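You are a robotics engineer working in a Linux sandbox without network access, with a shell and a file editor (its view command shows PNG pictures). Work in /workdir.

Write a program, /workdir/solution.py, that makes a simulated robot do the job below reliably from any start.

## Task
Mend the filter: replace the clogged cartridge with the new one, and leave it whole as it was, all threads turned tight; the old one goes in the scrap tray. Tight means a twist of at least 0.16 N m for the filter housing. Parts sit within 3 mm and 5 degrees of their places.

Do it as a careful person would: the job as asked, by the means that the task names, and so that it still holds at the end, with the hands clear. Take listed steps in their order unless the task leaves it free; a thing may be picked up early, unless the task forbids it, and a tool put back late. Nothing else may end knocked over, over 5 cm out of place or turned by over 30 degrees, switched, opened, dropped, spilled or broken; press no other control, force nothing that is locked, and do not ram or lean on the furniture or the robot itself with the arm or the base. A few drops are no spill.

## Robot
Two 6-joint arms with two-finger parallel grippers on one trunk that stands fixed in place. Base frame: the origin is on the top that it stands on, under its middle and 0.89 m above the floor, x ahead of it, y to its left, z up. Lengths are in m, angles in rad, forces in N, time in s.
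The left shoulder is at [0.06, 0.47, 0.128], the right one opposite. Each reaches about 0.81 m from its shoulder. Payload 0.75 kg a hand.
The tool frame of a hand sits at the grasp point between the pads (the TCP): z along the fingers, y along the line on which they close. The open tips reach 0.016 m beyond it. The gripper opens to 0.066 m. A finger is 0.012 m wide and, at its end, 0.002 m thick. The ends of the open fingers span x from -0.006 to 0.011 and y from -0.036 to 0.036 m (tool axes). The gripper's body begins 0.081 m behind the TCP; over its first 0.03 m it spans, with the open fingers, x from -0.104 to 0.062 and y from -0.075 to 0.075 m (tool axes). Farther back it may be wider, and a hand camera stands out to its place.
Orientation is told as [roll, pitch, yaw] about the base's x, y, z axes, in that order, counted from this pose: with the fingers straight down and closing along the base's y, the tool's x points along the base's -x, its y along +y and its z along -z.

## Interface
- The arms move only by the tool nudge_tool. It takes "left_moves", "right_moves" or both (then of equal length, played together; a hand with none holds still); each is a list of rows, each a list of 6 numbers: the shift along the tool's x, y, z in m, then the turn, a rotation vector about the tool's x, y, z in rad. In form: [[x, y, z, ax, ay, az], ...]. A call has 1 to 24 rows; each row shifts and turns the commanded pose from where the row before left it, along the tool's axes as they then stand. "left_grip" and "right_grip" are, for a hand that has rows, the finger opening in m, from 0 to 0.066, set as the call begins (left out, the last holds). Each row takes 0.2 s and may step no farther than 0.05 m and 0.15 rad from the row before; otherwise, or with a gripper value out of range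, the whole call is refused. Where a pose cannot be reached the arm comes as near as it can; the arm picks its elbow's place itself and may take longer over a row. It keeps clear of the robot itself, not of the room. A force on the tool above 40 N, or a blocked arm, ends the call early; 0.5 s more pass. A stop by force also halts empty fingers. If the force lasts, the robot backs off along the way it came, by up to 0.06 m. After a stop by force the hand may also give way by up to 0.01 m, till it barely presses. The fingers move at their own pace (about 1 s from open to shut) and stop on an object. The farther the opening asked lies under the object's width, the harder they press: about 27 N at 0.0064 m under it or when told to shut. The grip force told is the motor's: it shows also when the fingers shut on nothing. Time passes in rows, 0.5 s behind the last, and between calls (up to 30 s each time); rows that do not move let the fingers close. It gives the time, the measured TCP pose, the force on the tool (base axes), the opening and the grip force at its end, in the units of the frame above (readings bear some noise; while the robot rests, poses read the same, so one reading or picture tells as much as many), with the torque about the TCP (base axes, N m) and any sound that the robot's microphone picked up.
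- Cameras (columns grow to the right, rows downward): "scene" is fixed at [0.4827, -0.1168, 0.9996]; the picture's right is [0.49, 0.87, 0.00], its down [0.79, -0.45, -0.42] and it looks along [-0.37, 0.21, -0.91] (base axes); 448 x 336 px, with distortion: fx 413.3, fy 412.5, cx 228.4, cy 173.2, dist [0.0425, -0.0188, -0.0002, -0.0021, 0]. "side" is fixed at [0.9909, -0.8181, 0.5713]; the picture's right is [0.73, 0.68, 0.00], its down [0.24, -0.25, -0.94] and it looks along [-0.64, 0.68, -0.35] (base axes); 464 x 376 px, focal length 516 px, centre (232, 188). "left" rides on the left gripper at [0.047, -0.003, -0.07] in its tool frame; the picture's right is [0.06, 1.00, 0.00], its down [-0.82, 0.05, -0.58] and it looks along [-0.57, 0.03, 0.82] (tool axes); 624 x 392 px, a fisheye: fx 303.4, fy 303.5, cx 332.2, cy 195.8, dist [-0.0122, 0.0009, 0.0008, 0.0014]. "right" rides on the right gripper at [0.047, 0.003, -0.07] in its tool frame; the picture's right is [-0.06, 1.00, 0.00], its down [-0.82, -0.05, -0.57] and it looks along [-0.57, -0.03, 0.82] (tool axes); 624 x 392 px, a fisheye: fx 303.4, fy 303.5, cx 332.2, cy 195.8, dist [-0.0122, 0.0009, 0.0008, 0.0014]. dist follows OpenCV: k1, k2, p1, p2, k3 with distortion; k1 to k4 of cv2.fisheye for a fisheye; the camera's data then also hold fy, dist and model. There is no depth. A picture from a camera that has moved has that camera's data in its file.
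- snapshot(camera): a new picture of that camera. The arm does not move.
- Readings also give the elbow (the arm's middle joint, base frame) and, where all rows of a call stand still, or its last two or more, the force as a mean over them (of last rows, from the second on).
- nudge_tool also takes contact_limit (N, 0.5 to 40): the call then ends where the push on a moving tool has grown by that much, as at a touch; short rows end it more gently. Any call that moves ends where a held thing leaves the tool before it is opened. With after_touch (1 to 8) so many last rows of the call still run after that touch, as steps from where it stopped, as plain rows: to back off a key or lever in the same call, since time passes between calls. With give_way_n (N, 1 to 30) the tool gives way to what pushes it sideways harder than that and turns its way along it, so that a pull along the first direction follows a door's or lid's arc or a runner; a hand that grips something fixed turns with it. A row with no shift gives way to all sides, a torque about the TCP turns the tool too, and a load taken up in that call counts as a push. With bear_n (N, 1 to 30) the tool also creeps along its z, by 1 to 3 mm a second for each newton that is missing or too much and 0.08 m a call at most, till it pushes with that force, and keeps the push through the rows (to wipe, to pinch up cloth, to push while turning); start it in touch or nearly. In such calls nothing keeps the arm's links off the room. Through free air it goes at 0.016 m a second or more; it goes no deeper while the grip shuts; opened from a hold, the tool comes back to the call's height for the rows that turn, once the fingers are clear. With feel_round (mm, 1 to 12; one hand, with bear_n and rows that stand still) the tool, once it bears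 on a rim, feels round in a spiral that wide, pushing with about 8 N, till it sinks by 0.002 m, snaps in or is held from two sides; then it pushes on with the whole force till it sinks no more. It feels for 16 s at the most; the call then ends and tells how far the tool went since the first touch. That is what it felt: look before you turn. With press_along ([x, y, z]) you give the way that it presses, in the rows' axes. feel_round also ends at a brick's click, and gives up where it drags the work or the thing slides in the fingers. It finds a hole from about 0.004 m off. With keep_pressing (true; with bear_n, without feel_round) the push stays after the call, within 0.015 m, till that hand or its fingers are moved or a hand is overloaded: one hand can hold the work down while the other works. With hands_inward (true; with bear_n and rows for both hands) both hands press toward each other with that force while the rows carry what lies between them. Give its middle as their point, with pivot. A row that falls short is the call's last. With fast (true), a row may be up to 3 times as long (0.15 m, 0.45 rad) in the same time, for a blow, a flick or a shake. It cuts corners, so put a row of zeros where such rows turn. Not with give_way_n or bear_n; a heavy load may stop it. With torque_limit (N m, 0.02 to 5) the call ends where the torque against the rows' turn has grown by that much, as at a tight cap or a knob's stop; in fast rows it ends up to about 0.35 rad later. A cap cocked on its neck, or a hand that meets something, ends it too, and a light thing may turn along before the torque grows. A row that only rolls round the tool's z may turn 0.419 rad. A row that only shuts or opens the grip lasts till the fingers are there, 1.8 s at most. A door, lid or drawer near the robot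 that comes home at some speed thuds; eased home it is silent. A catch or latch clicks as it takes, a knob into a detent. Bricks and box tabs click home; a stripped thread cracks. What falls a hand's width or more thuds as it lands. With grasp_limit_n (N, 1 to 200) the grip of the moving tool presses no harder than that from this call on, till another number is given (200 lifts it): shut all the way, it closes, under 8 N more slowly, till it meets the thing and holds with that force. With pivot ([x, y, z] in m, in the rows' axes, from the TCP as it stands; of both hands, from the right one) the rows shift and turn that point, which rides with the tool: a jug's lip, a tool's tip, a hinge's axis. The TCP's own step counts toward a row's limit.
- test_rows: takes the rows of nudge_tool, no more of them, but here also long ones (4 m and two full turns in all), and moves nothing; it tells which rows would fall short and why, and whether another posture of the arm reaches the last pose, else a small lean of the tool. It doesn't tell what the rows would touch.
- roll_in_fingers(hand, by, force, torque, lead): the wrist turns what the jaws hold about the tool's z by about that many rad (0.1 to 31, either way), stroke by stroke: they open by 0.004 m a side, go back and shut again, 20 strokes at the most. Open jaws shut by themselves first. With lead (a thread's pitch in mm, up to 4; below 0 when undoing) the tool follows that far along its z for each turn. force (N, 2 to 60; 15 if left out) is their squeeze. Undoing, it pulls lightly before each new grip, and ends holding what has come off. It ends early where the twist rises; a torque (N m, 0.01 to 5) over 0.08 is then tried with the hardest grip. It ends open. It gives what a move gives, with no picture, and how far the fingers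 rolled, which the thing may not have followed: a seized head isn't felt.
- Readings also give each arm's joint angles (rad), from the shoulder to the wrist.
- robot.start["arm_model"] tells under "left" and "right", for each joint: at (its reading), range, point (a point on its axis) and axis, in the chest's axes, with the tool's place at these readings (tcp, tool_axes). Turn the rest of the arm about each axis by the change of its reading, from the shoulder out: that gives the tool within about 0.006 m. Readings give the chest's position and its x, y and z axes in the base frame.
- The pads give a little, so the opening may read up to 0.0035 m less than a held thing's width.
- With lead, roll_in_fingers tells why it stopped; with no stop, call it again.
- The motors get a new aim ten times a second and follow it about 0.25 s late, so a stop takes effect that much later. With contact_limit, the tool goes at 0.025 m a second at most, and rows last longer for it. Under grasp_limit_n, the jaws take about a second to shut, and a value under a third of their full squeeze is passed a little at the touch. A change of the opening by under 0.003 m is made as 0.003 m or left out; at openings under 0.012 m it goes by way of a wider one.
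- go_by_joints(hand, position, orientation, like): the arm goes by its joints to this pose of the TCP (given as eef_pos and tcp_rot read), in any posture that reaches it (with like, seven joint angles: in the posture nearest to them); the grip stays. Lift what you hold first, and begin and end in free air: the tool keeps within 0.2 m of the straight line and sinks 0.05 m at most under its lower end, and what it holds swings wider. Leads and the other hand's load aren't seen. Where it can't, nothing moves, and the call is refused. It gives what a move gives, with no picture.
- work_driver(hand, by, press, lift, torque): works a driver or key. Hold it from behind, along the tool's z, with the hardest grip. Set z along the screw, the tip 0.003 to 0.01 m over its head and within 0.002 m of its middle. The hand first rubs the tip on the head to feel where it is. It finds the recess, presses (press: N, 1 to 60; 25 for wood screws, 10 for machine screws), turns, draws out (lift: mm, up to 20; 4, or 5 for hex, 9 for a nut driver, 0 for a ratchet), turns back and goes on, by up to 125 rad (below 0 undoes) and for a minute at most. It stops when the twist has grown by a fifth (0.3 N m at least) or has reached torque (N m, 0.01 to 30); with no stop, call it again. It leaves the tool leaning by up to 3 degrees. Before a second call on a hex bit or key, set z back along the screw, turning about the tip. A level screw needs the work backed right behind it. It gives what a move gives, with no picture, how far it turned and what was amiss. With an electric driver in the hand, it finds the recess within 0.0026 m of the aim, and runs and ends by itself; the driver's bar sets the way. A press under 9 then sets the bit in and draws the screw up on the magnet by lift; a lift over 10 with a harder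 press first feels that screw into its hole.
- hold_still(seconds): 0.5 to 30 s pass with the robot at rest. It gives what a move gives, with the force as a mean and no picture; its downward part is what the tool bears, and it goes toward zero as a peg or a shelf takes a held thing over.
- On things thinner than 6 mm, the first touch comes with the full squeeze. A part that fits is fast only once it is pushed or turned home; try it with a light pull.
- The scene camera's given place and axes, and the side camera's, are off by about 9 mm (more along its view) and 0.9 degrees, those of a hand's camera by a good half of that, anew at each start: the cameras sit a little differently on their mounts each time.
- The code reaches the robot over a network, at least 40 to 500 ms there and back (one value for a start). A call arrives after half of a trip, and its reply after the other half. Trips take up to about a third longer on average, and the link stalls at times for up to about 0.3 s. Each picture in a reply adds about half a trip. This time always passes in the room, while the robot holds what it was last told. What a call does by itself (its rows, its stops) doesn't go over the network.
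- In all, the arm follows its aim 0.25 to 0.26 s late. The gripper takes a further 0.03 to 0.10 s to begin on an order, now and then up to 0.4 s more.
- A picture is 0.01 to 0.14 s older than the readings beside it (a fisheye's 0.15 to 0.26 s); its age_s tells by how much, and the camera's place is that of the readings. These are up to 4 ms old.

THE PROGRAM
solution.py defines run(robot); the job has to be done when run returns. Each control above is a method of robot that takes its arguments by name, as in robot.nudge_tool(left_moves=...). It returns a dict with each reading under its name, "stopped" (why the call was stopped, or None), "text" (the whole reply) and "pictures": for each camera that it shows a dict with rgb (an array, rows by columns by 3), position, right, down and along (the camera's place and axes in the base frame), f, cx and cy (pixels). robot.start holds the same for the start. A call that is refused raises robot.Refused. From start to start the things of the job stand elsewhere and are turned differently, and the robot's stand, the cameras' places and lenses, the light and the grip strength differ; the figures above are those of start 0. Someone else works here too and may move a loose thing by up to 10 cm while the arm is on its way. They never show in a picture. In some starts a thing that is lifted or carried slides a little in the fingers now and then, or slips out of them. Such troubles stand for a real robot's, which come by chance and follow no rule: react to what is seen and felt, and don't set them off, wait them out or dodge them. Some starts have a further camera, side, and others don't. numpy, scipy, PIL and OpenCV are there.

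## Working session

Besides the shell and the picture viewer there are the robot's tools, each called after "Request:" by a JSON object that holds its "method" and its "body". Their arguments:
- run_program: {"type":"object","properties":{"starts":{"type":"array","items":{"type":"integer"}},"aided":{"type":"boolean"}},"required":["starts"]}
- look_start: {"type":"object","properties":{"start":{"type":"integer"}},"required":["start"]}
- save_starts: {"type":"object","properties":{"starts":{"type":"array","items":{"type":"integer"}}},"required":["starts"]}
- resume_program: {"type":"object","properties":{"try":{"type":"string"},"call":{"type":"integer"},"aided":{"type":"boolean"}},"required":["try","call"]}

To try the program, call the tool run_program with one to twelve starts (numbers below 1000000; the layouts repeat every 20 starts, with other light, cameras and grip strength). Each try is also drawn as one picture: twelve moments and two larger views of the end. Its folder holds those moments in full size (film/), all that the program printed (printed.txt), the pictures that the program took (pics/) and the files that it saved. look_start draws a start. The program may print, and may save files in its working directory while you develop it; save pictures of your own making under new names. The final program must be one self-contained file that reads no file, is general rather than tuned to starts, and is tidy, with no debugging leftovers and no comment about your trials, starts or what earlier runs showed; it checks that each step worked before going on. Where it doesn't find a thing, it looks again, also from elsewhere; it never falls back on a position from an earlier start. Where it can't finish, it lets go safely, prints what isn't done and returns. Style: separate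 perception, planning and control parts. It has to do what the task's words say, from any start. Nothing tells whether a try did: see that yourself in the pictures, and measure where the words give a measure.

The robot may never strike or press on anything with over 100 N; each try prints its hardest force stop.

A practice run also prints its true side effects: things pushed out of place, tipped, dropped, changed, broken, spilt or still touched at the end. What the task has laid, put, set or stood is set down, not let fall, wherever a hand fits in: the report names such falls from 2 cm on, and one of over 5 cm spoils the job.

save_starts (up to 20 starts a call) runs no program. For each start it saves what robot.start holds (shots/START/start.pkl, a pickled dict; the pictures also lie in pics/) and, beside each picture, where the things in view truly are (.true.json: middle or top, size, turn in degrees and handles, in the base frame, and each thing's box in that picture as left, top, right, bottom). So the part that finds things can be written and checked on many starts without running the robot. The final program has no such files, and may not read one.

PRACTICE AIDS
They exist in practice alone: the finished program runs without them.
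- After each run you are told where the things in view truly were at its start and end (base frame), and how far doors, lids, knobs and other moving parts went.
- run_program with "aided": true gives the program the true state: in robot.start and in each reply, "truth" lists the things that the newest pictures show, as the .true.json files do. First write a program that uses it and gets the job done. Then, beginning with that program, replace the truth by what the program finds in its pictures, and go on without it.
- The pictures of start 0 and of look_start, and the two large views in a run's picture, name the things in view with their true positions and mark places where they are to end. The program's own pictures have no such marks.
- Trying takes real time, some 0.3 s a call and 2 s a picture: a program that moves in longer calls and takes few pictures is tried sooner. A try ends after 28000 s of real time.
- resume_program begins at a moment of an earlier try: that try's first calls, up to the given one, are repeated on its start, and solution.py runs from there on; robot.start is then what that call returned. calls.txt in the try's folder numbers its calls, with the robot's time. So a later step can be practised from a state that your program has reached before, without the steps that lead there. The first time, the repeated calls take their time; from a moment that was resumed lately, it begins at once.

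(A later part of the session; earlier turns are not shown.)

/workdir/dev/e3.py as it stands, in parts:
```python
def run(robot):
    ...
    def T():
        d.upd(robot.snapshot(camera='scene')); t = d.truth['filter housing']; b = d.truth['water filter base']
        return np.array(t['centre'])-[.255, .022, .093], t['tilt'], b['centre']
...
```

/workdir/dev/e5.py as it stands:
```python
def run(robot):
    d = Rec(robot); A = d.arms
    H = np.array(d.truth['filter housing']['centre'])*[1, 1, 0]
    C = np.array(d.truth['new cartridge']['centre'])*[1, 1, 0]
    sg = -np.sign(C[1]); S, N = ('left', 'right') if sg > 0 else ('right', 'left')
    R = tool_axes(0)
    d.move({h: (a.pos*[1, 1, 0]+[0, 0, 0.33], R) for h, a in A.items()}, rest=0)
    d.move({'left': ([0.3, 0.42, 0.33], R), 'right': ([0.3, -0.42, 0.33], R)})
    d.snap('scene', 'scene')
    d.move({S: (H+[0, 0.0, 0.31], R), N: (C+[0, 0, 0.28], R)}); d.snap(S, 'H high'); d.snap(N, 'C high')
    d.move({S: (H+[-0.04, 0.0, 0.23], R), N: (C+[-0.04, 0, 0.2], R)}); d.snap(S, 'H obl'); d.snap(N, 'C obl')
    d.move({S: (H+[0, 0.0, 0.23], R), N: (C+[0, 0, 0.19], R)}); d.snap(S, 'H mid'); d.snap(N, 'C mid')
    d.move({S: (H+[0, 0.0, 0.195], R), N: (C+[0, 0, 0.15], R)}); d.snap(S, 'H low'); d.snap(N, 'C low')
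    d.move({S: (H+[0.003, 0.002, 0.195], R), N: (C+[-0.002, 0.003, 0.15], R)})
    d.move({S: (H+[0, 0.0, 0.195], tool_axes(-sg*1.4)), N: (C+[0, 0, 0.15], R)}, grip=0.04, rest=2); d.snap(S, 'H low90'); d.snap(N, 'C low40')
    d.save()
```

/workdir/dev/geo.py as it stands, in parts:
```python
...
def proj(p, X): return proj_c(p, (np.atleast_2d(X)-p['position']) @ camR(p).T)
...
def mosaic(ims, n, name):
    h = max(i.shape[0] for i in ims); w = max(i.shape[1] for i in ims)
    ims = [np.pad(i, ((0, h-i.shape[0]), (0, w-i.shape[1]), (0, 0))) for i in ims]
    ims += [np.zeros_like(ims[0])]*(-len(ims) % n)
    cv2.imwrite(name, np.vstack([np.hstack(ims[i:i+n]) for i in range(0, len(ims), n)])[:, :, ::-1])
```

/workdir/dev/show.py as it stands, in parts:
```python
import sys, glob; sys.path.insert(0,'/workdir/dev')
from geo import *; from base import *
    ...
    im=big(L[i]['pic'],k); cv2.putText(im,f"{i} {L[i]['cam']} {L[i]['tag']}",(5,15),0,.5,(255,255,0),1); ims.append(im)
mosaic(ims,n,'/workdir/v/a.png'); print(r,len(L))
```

View /workdir/v/a0.png

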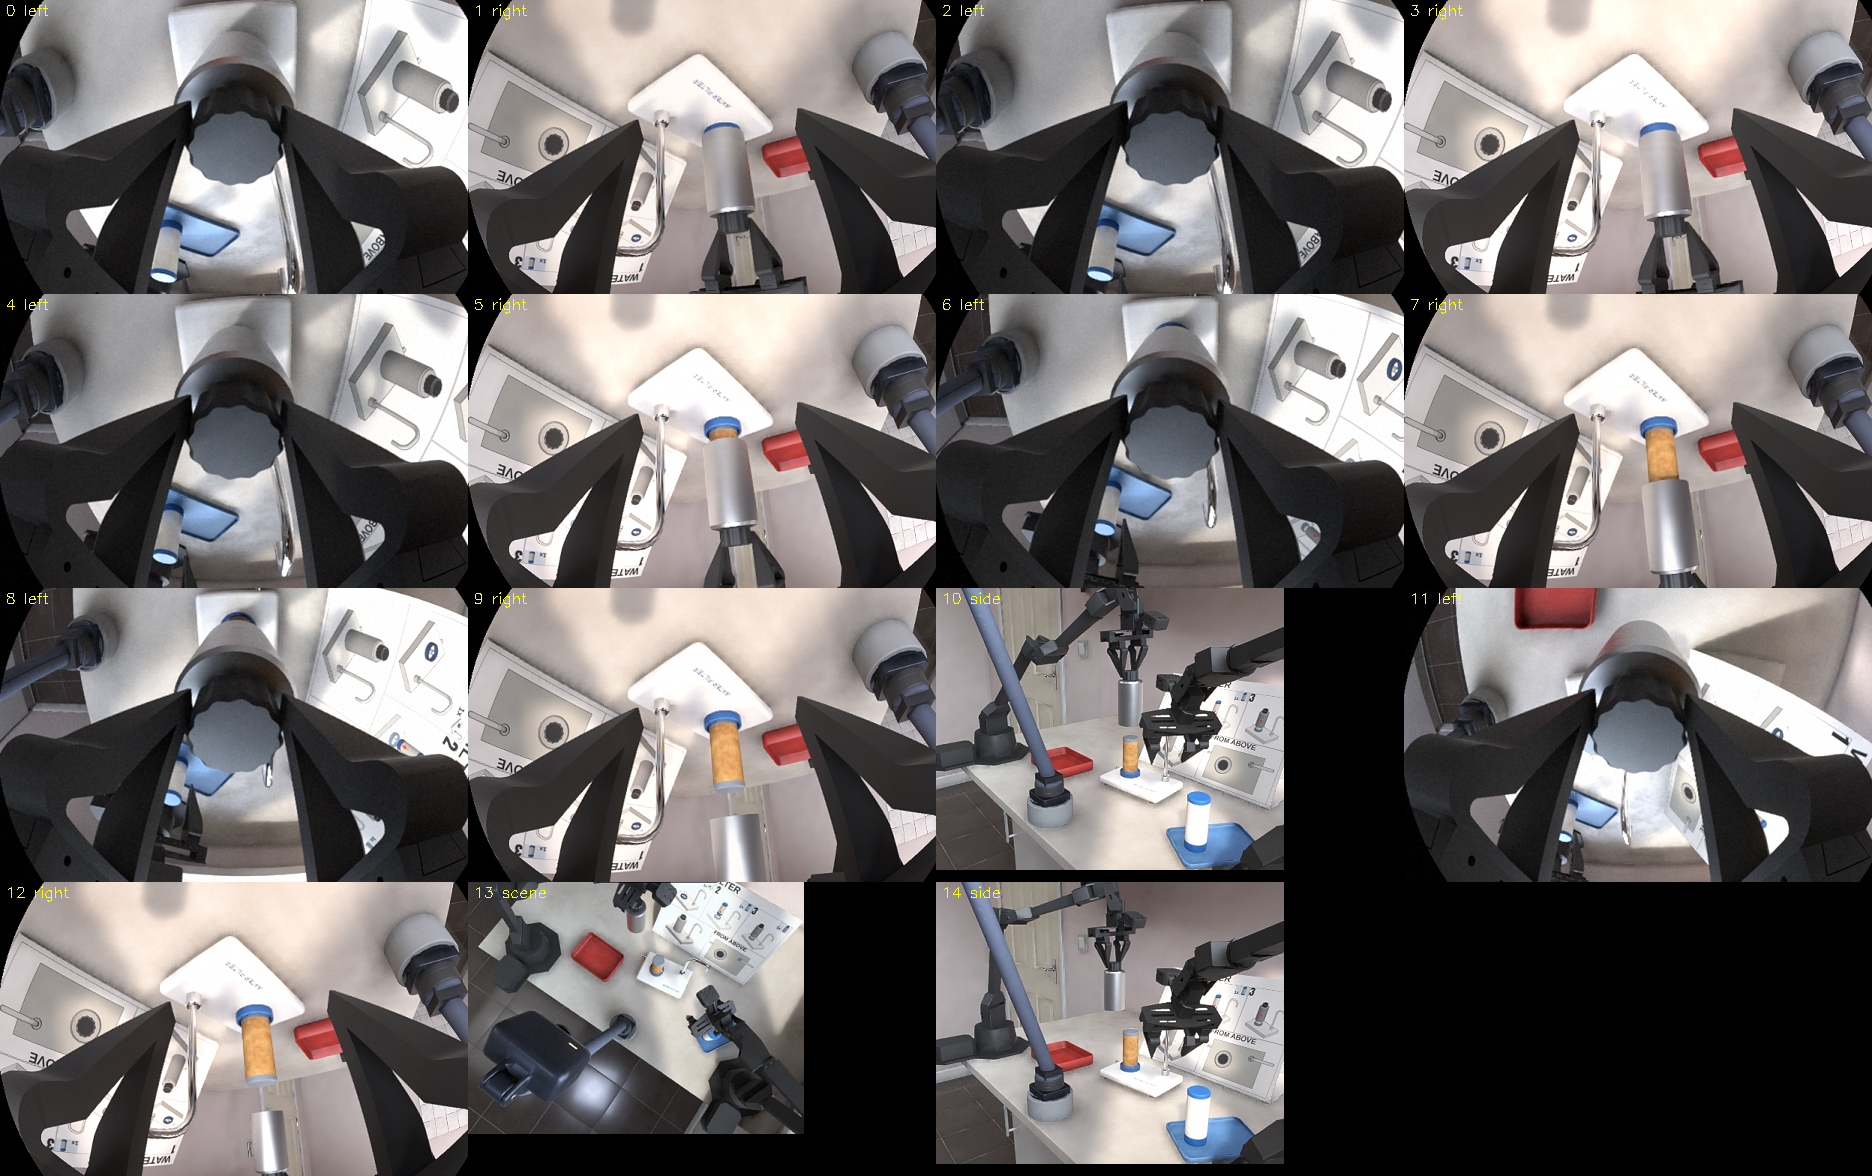

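View /workdir/v/a2.png

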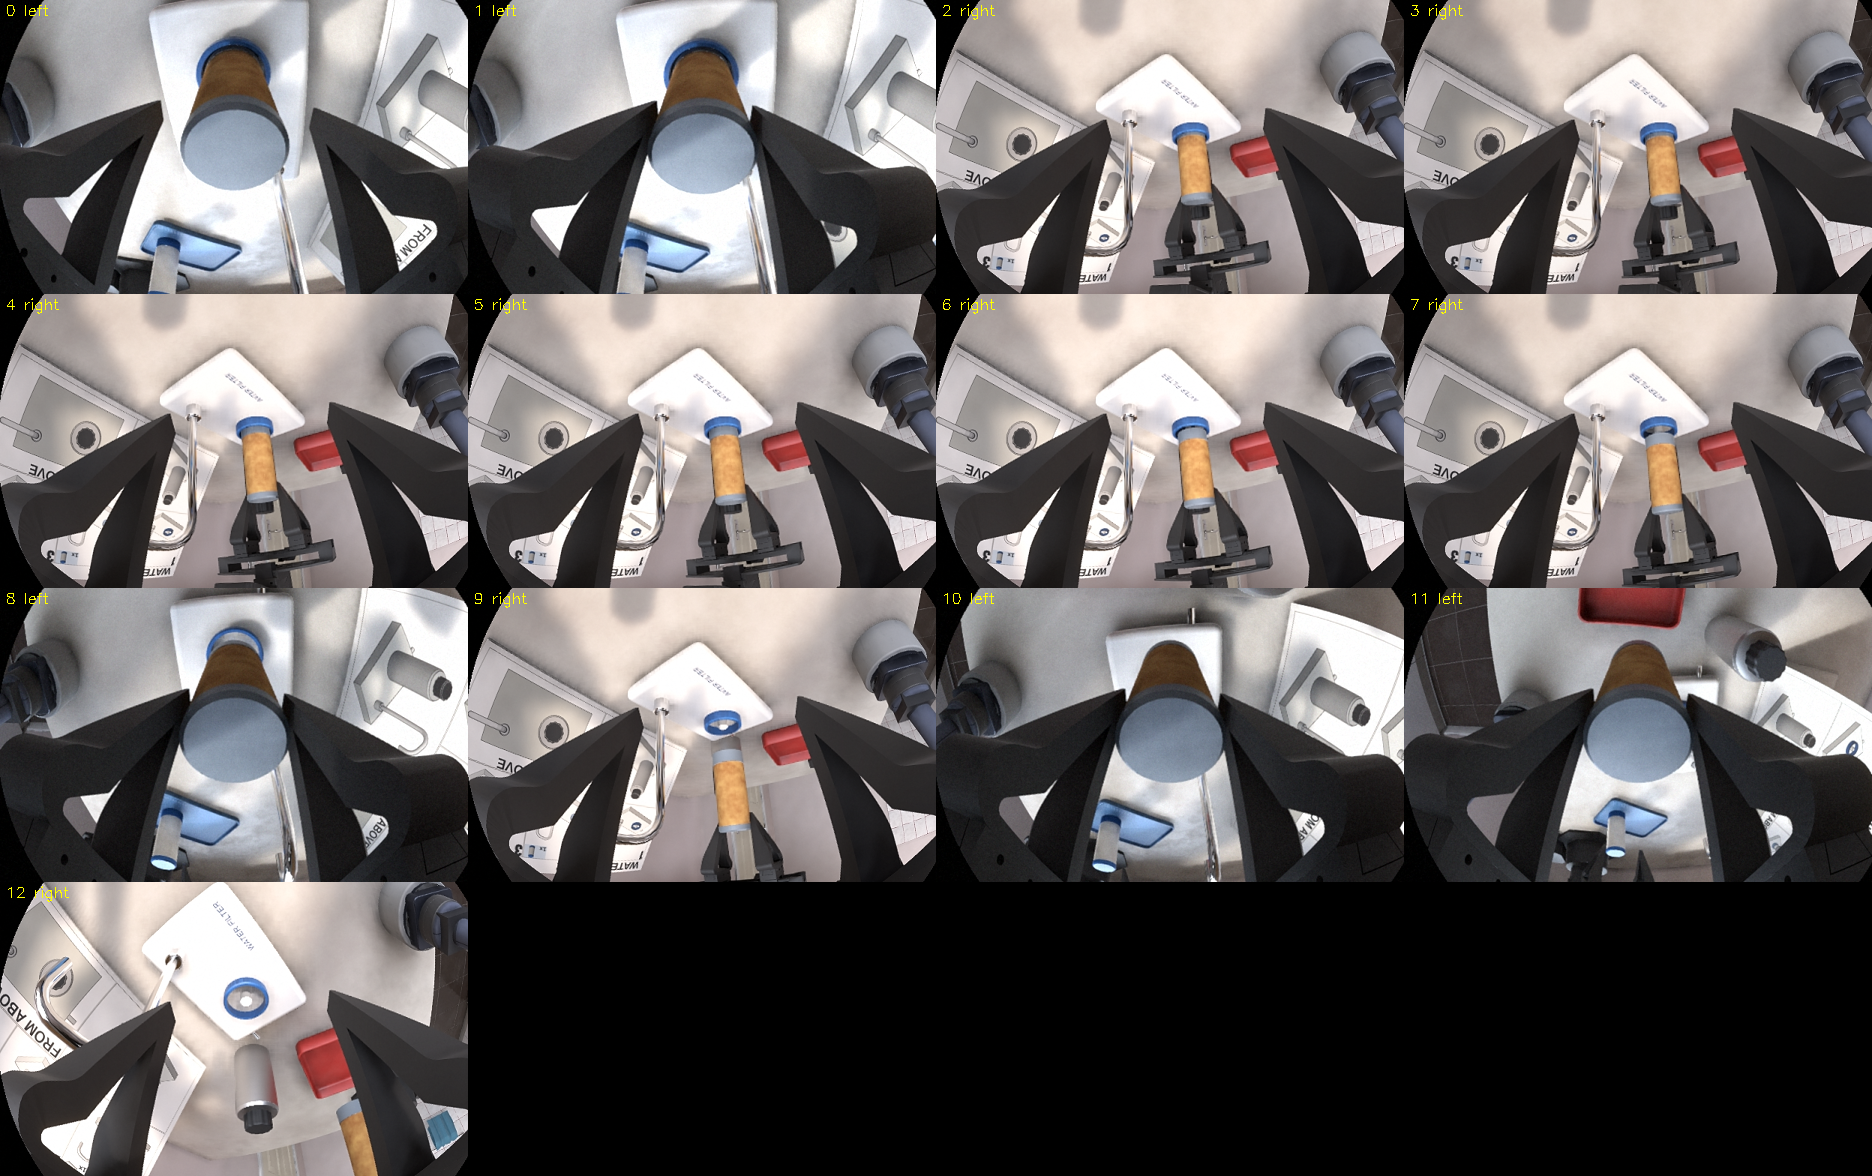

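```bash
cd /workdir && cat > dev/top.py <<'E'
import sys; sys.path.insert(0,'/workdir/dev')
from geo import *; import pickle, json, glob
ims=[]
for s in range(20):
    st=pickle.load(open(f'/workdir/shots/{s}/start.pkl','rb')); p=st['pictures']['scene']
    T={t['name']:t for t in (lambda j: j if isinstance(j,list) else j.get('things',j))(json.load(open(glob.glob(f'/workdir/shots/{s}/pics/*scene.true.json')[0])))}
    xs=np.arange(0.5,-0.15,-0.002); ys=np.arange(0.46,-0.46,-0.002)
    X,Y=np.meshgrid(xs,ys,indexing='ij'); uv=proj(p,np.c_[X.ravel(),Y.ravel(),0*X.ravel()]).reshape(*X.shape,2).astype(np.float32)
    im=cv2.remap(p['rgb'],uv[...,0],uv[...,1],cv2.INTER_LINEAR)
    px=lambda q:(int((0.46-q[1])/0.002),int((0.5-q[0])/0.002))
    for n,t in T.items():
        c=t.get('centre'); 
        if c is None: continue
        if n in('scrap tray','water filter leaflet','blue saucer tray','water filter base'):
            a=np.radians(t['yaw']); u=np.array([np.cos(a),np.sin(a)]); v=np.array([-u[1],u[0]]); sz=t['size']
            cv2.polylines(im,[np.array([px(np.array(c[:2])+i*u*sz[0]/2+j*v*sz[1]/2) for i,j in((1,1),(1,-1),(-1,-1),(-1,1))])],True,(0,255,0),1)
        elif n=='filter housing': cv2.circle(im,px(c),15,(255,0,255),1)
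    for x in (0,.1,.2,.3): cv2.line(im,px((x,.46)),px((x,.44)),(255,255,0))
    cv2.putText(im,str(s),(5,15),0,.5,(255,255,0),1); ims.append(im)
mosaic(ims,4,'/workdir/v/a.png')
E
python3 dev/top.py
```

```text
(no output)
```

View /workdir/v/a.png

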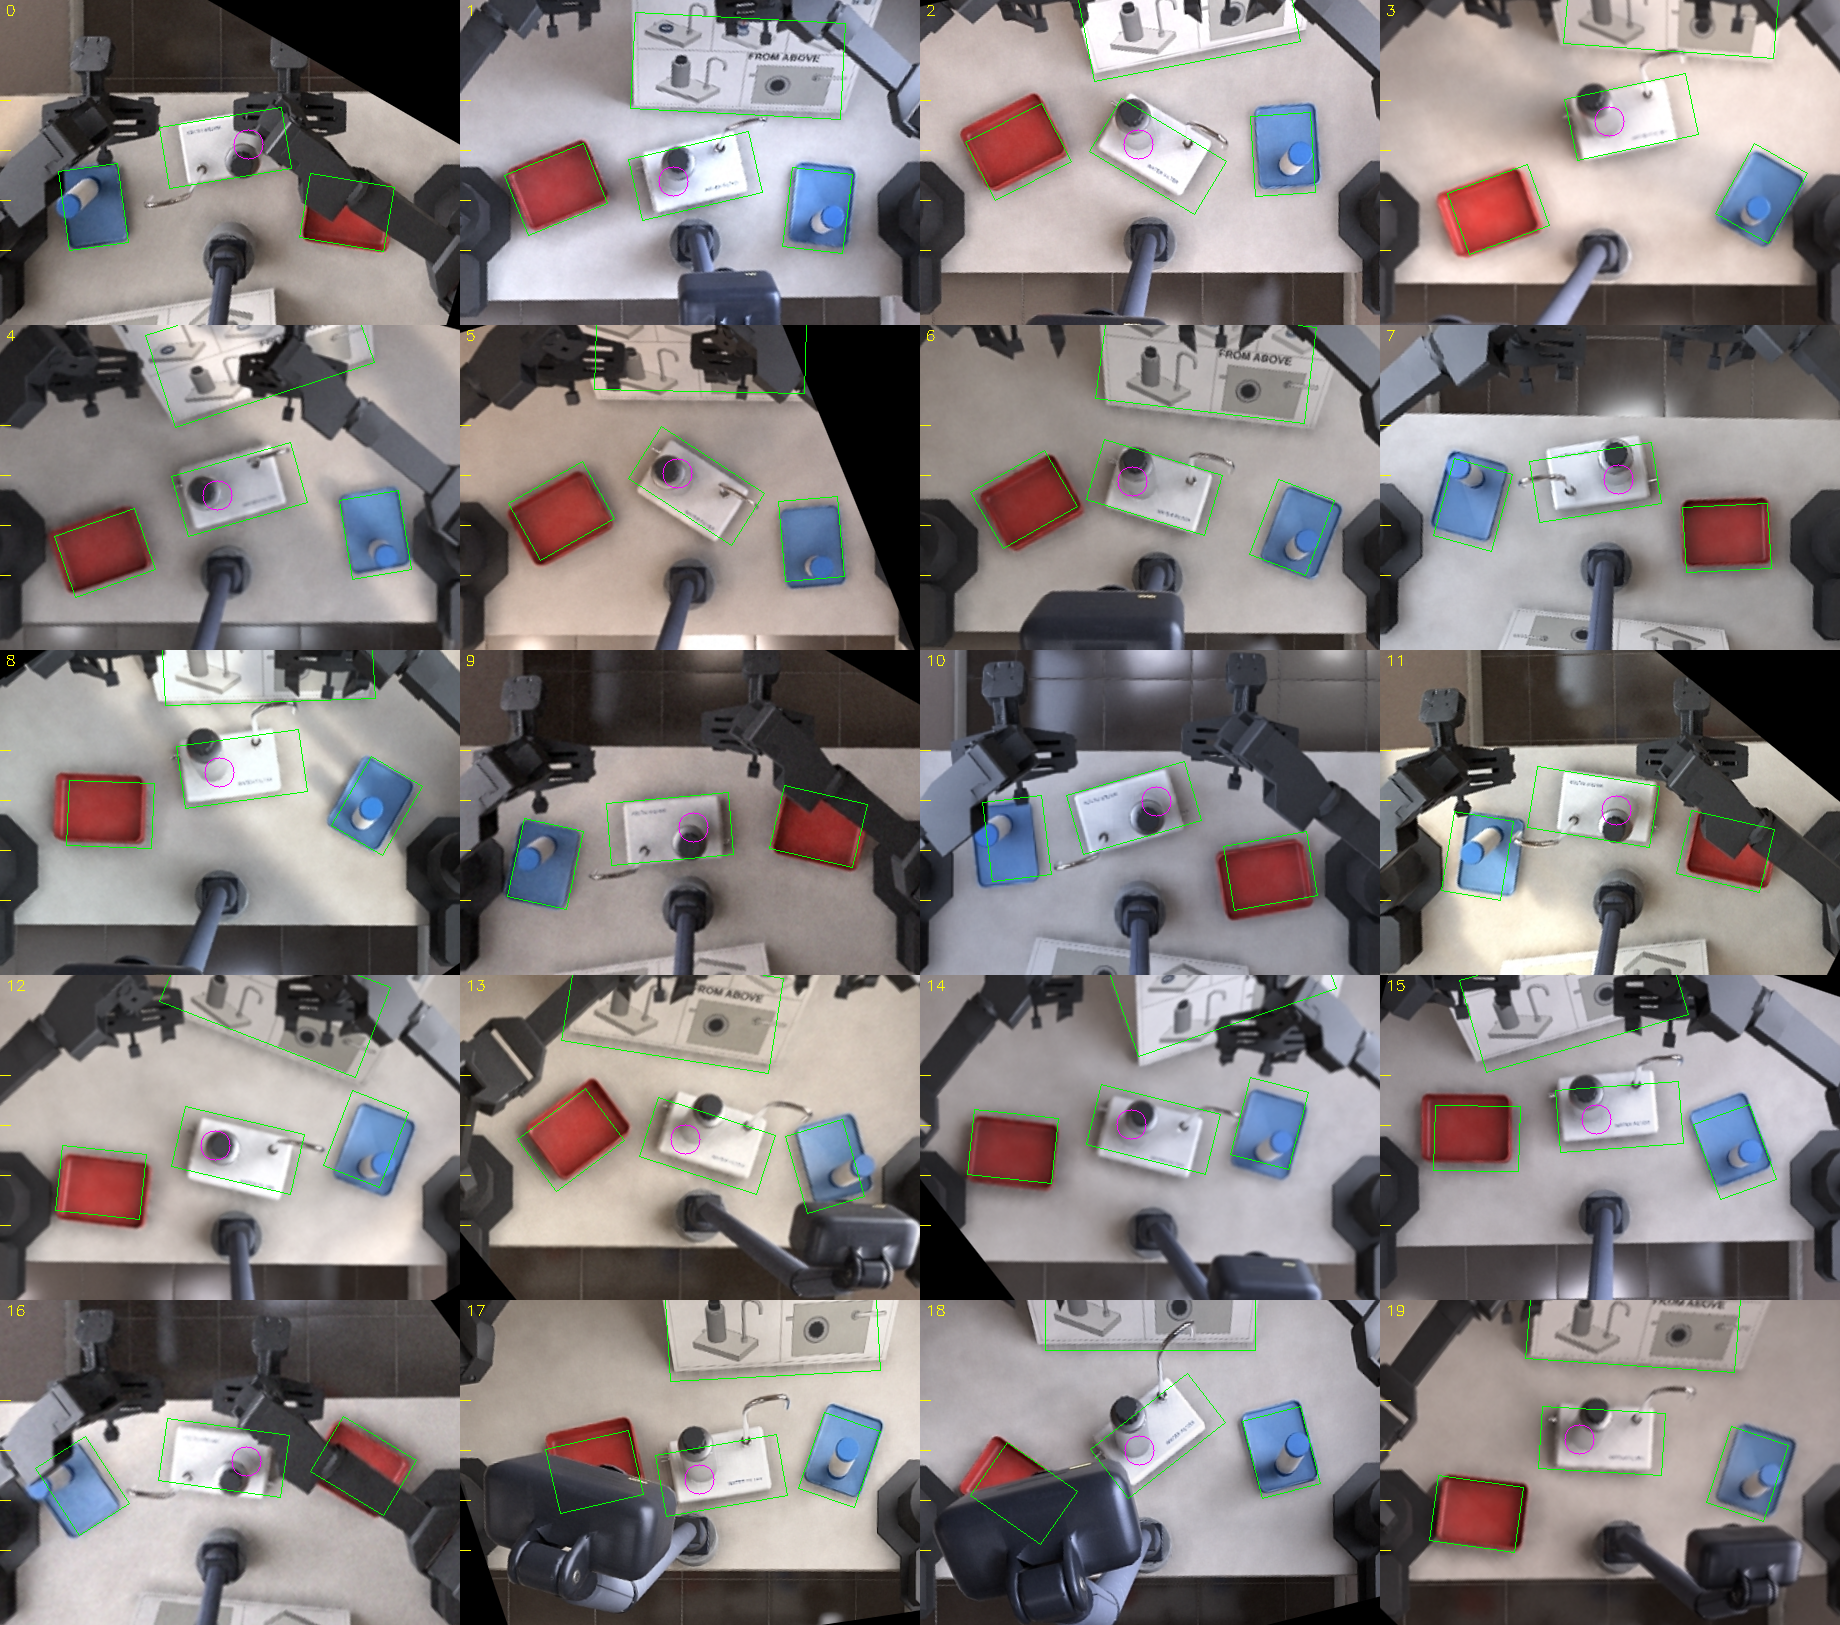

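```bash
cd /workdir && cat > dev/crop.py <<'E'
import sys, glob, pickle; sys.path.insert(0,'/workdir/dev')
from geo import *
def L(r): return pickle.load(open(sorted(glob.glob('/workdir/runs/%s'%r))[-1]+'/log.pkl','rb'))
def crop(p,x0,y0,w,h,k,g=1):
    im=p['rgb'][y0:y0+h,x0:x0+w]
    if g!=1: im=(255*(im/255.)**g).astype(np.uint8)
    return cv2.resize(im,None,fx=k,fy=k,interpolation=cv2.INTER_CUBIC)
if __name__=='__main__':
    ims=[]
    for s in (2,4,5,7,10,18,19):
        l=L('013_start%d'%s)
        ims+= [crop(l[3]['pic'],230,20,200,200,2.3,0.8), crop(l[7]['pic'],230,0,200,200,2.3,0.8)]
    ims+=[crop(L('008_start8')[4]['pic'],210,30,220,220,2.09,0.7),crop(L('004_start8')[-1]['pic'],210,30,220,220,2.09,0.7)]
    mosaic(ims,4,'v/a.png')
E
python3 dev/crop.py
```

```text
(no output)
```

View /workdir/v/a.png

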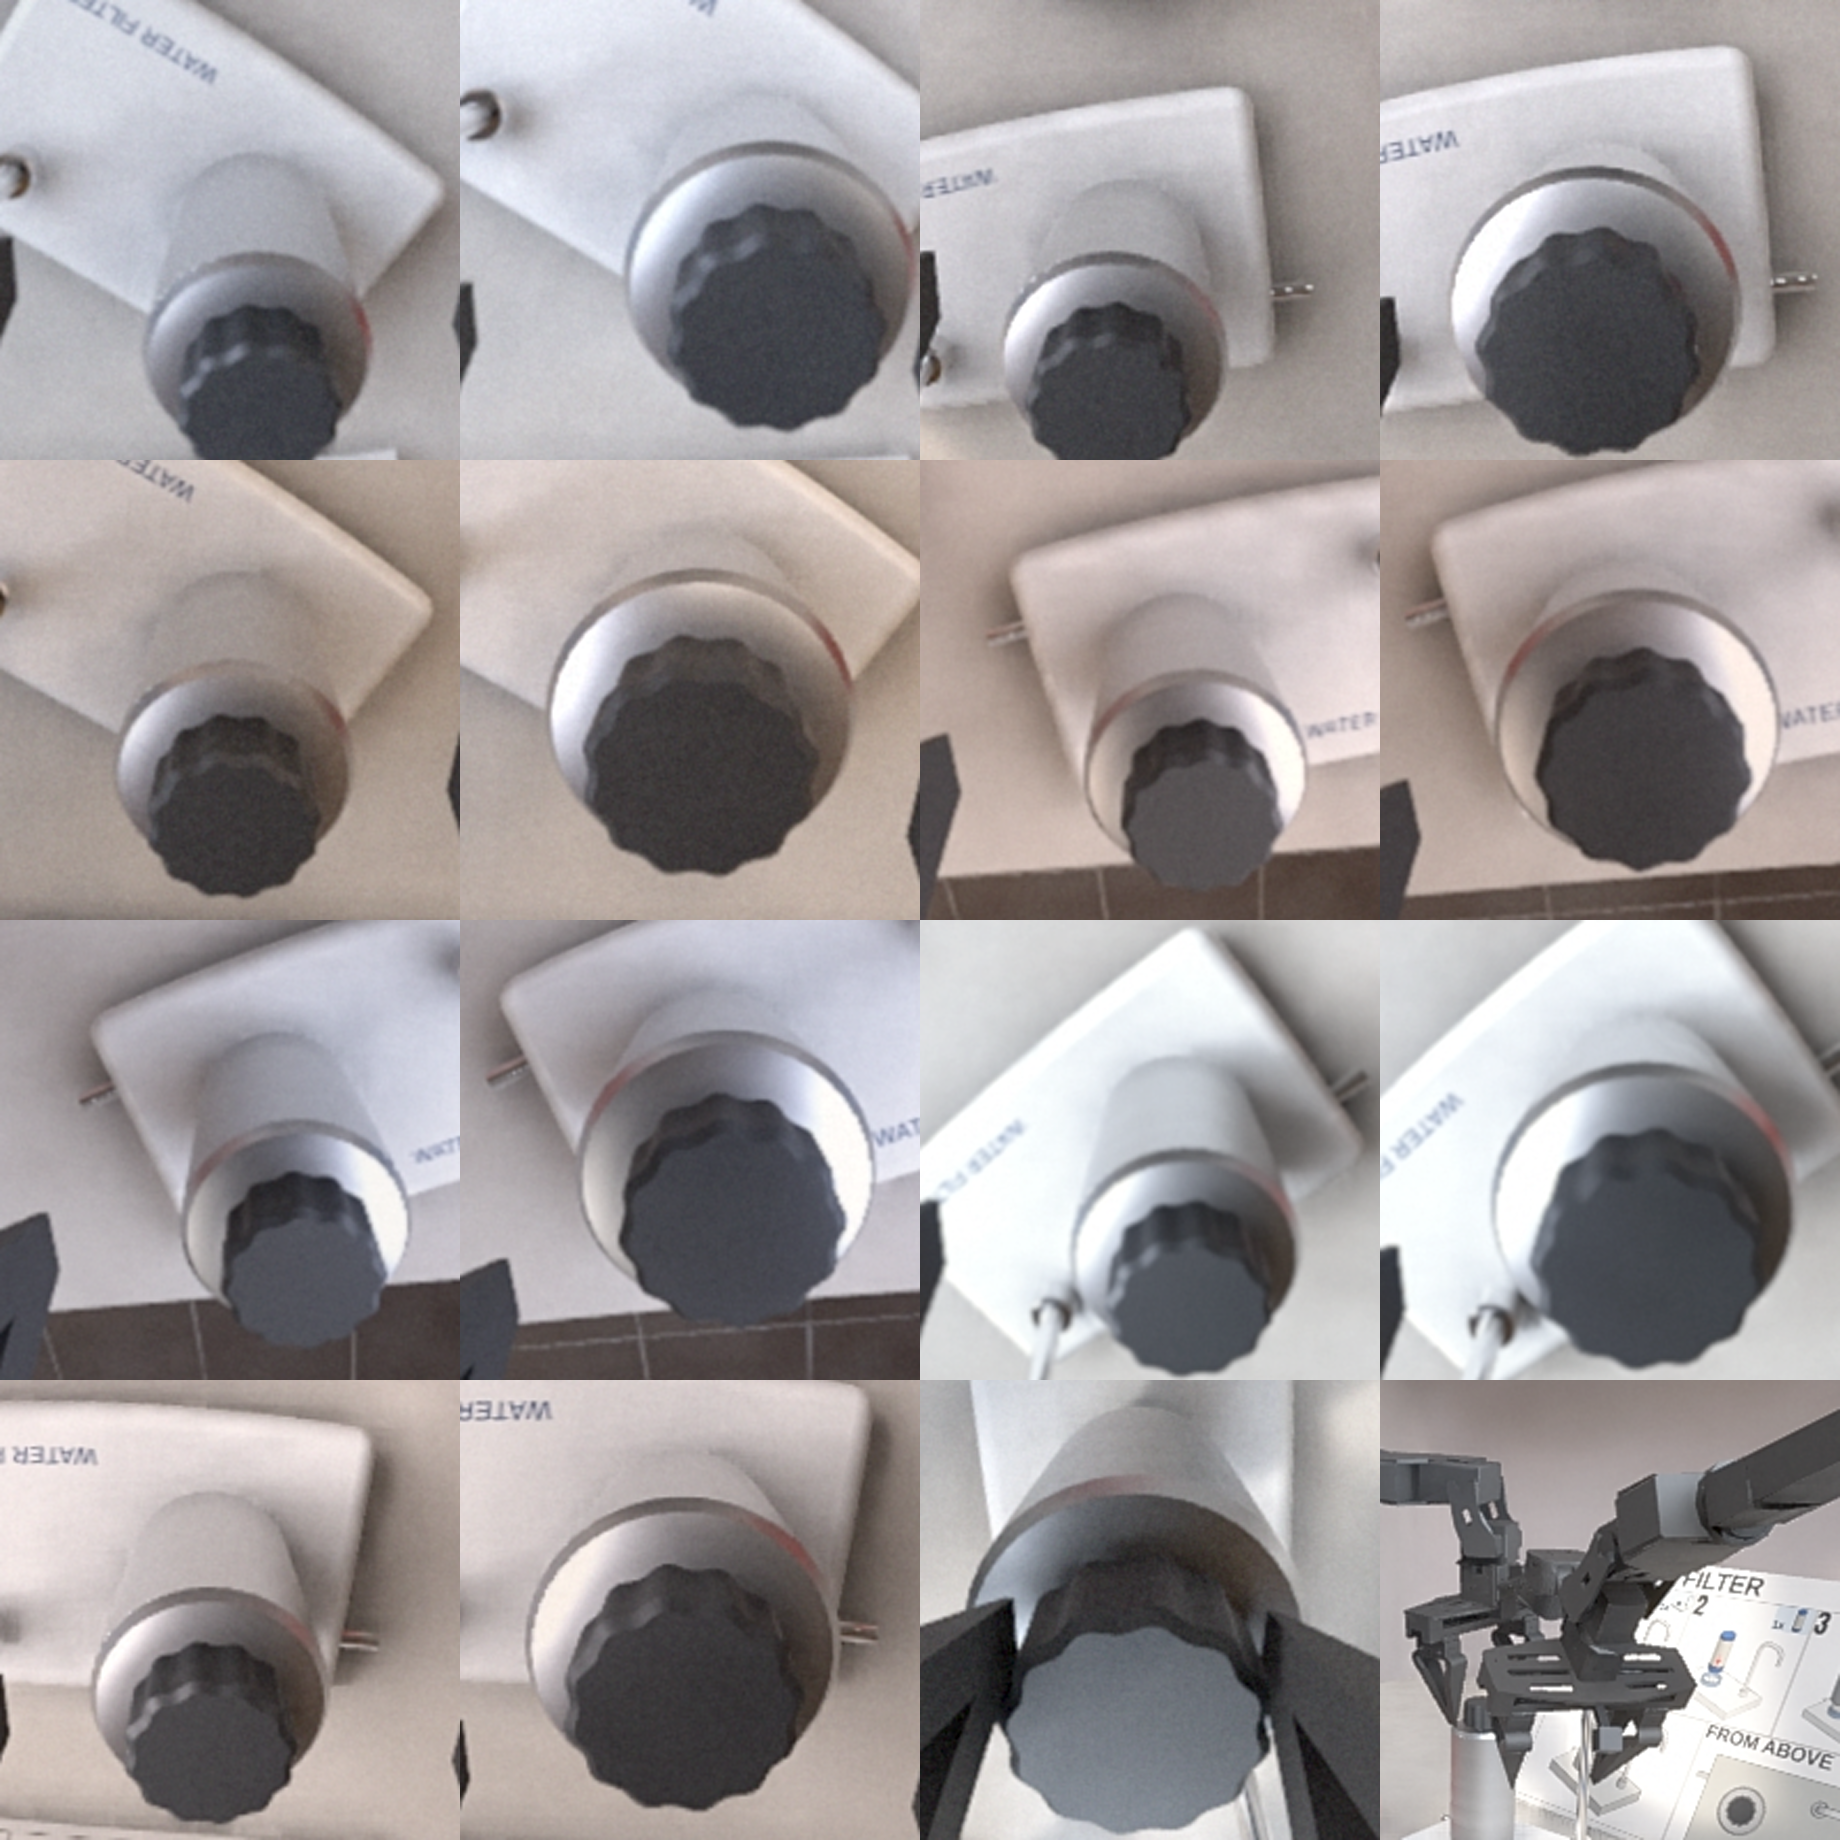

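```bash
cd /workdir && cat > /tmp/c.py <<'E'
import sys; sys.path.insert(0,'/workdir/dev')
from crop import *
ims=[]
for s in (2,4,5,7,10,18,19):
    l=L('013_start%d'%s)
    ims+= [crop(l[4]['pic'],230,30,200,200,1.85,1)]
for s in (4,18,19):
    l=L('013_start%d'%s)
    ims+= [crop(l[8]['pic'],230,0,200,200,1.85,1)]
l=L('010_start8'); l9=L('009_start8')
ims+=[crop(l[0]['pic'],200,30,240,240,1.54,.8),crop(l[8]['pic'],200,30,240,240,1.54,.8),crop(l[12]['pic'],280,110,100,100,3.7,1)]
for e in l9: print(e['cam'],e['tag'],e['read']['left_eef_pos'])
ims+=[crop(e['pic'],220,0,200,200,1.85,.8) for e in l9 if e['cam']=='left'][-2:]
for s in (2,19):
    l=L('013_start%d'%s)
    ims+= [crop(l[2]['pic'],180,110,90,90,4.1,.7),crop(l[2]['pic'],410,110,90,90,4.1,.7)]
mosaic(ims,5,'/workdir/v/a.png')
E
python3 /tmp/c.py
```

```text
scene  [0.3036, 0.1611, 0.1378]
left  [0.303, 0.162, 0.1686]
left  [0.3022, 0.1631, 0.2295]
left  [0.251, 0.0431, 0.2503]
left  [0.2548, 0.0343, 0.1772]
right  [0.2548, 0.0343, 0.1772]
```

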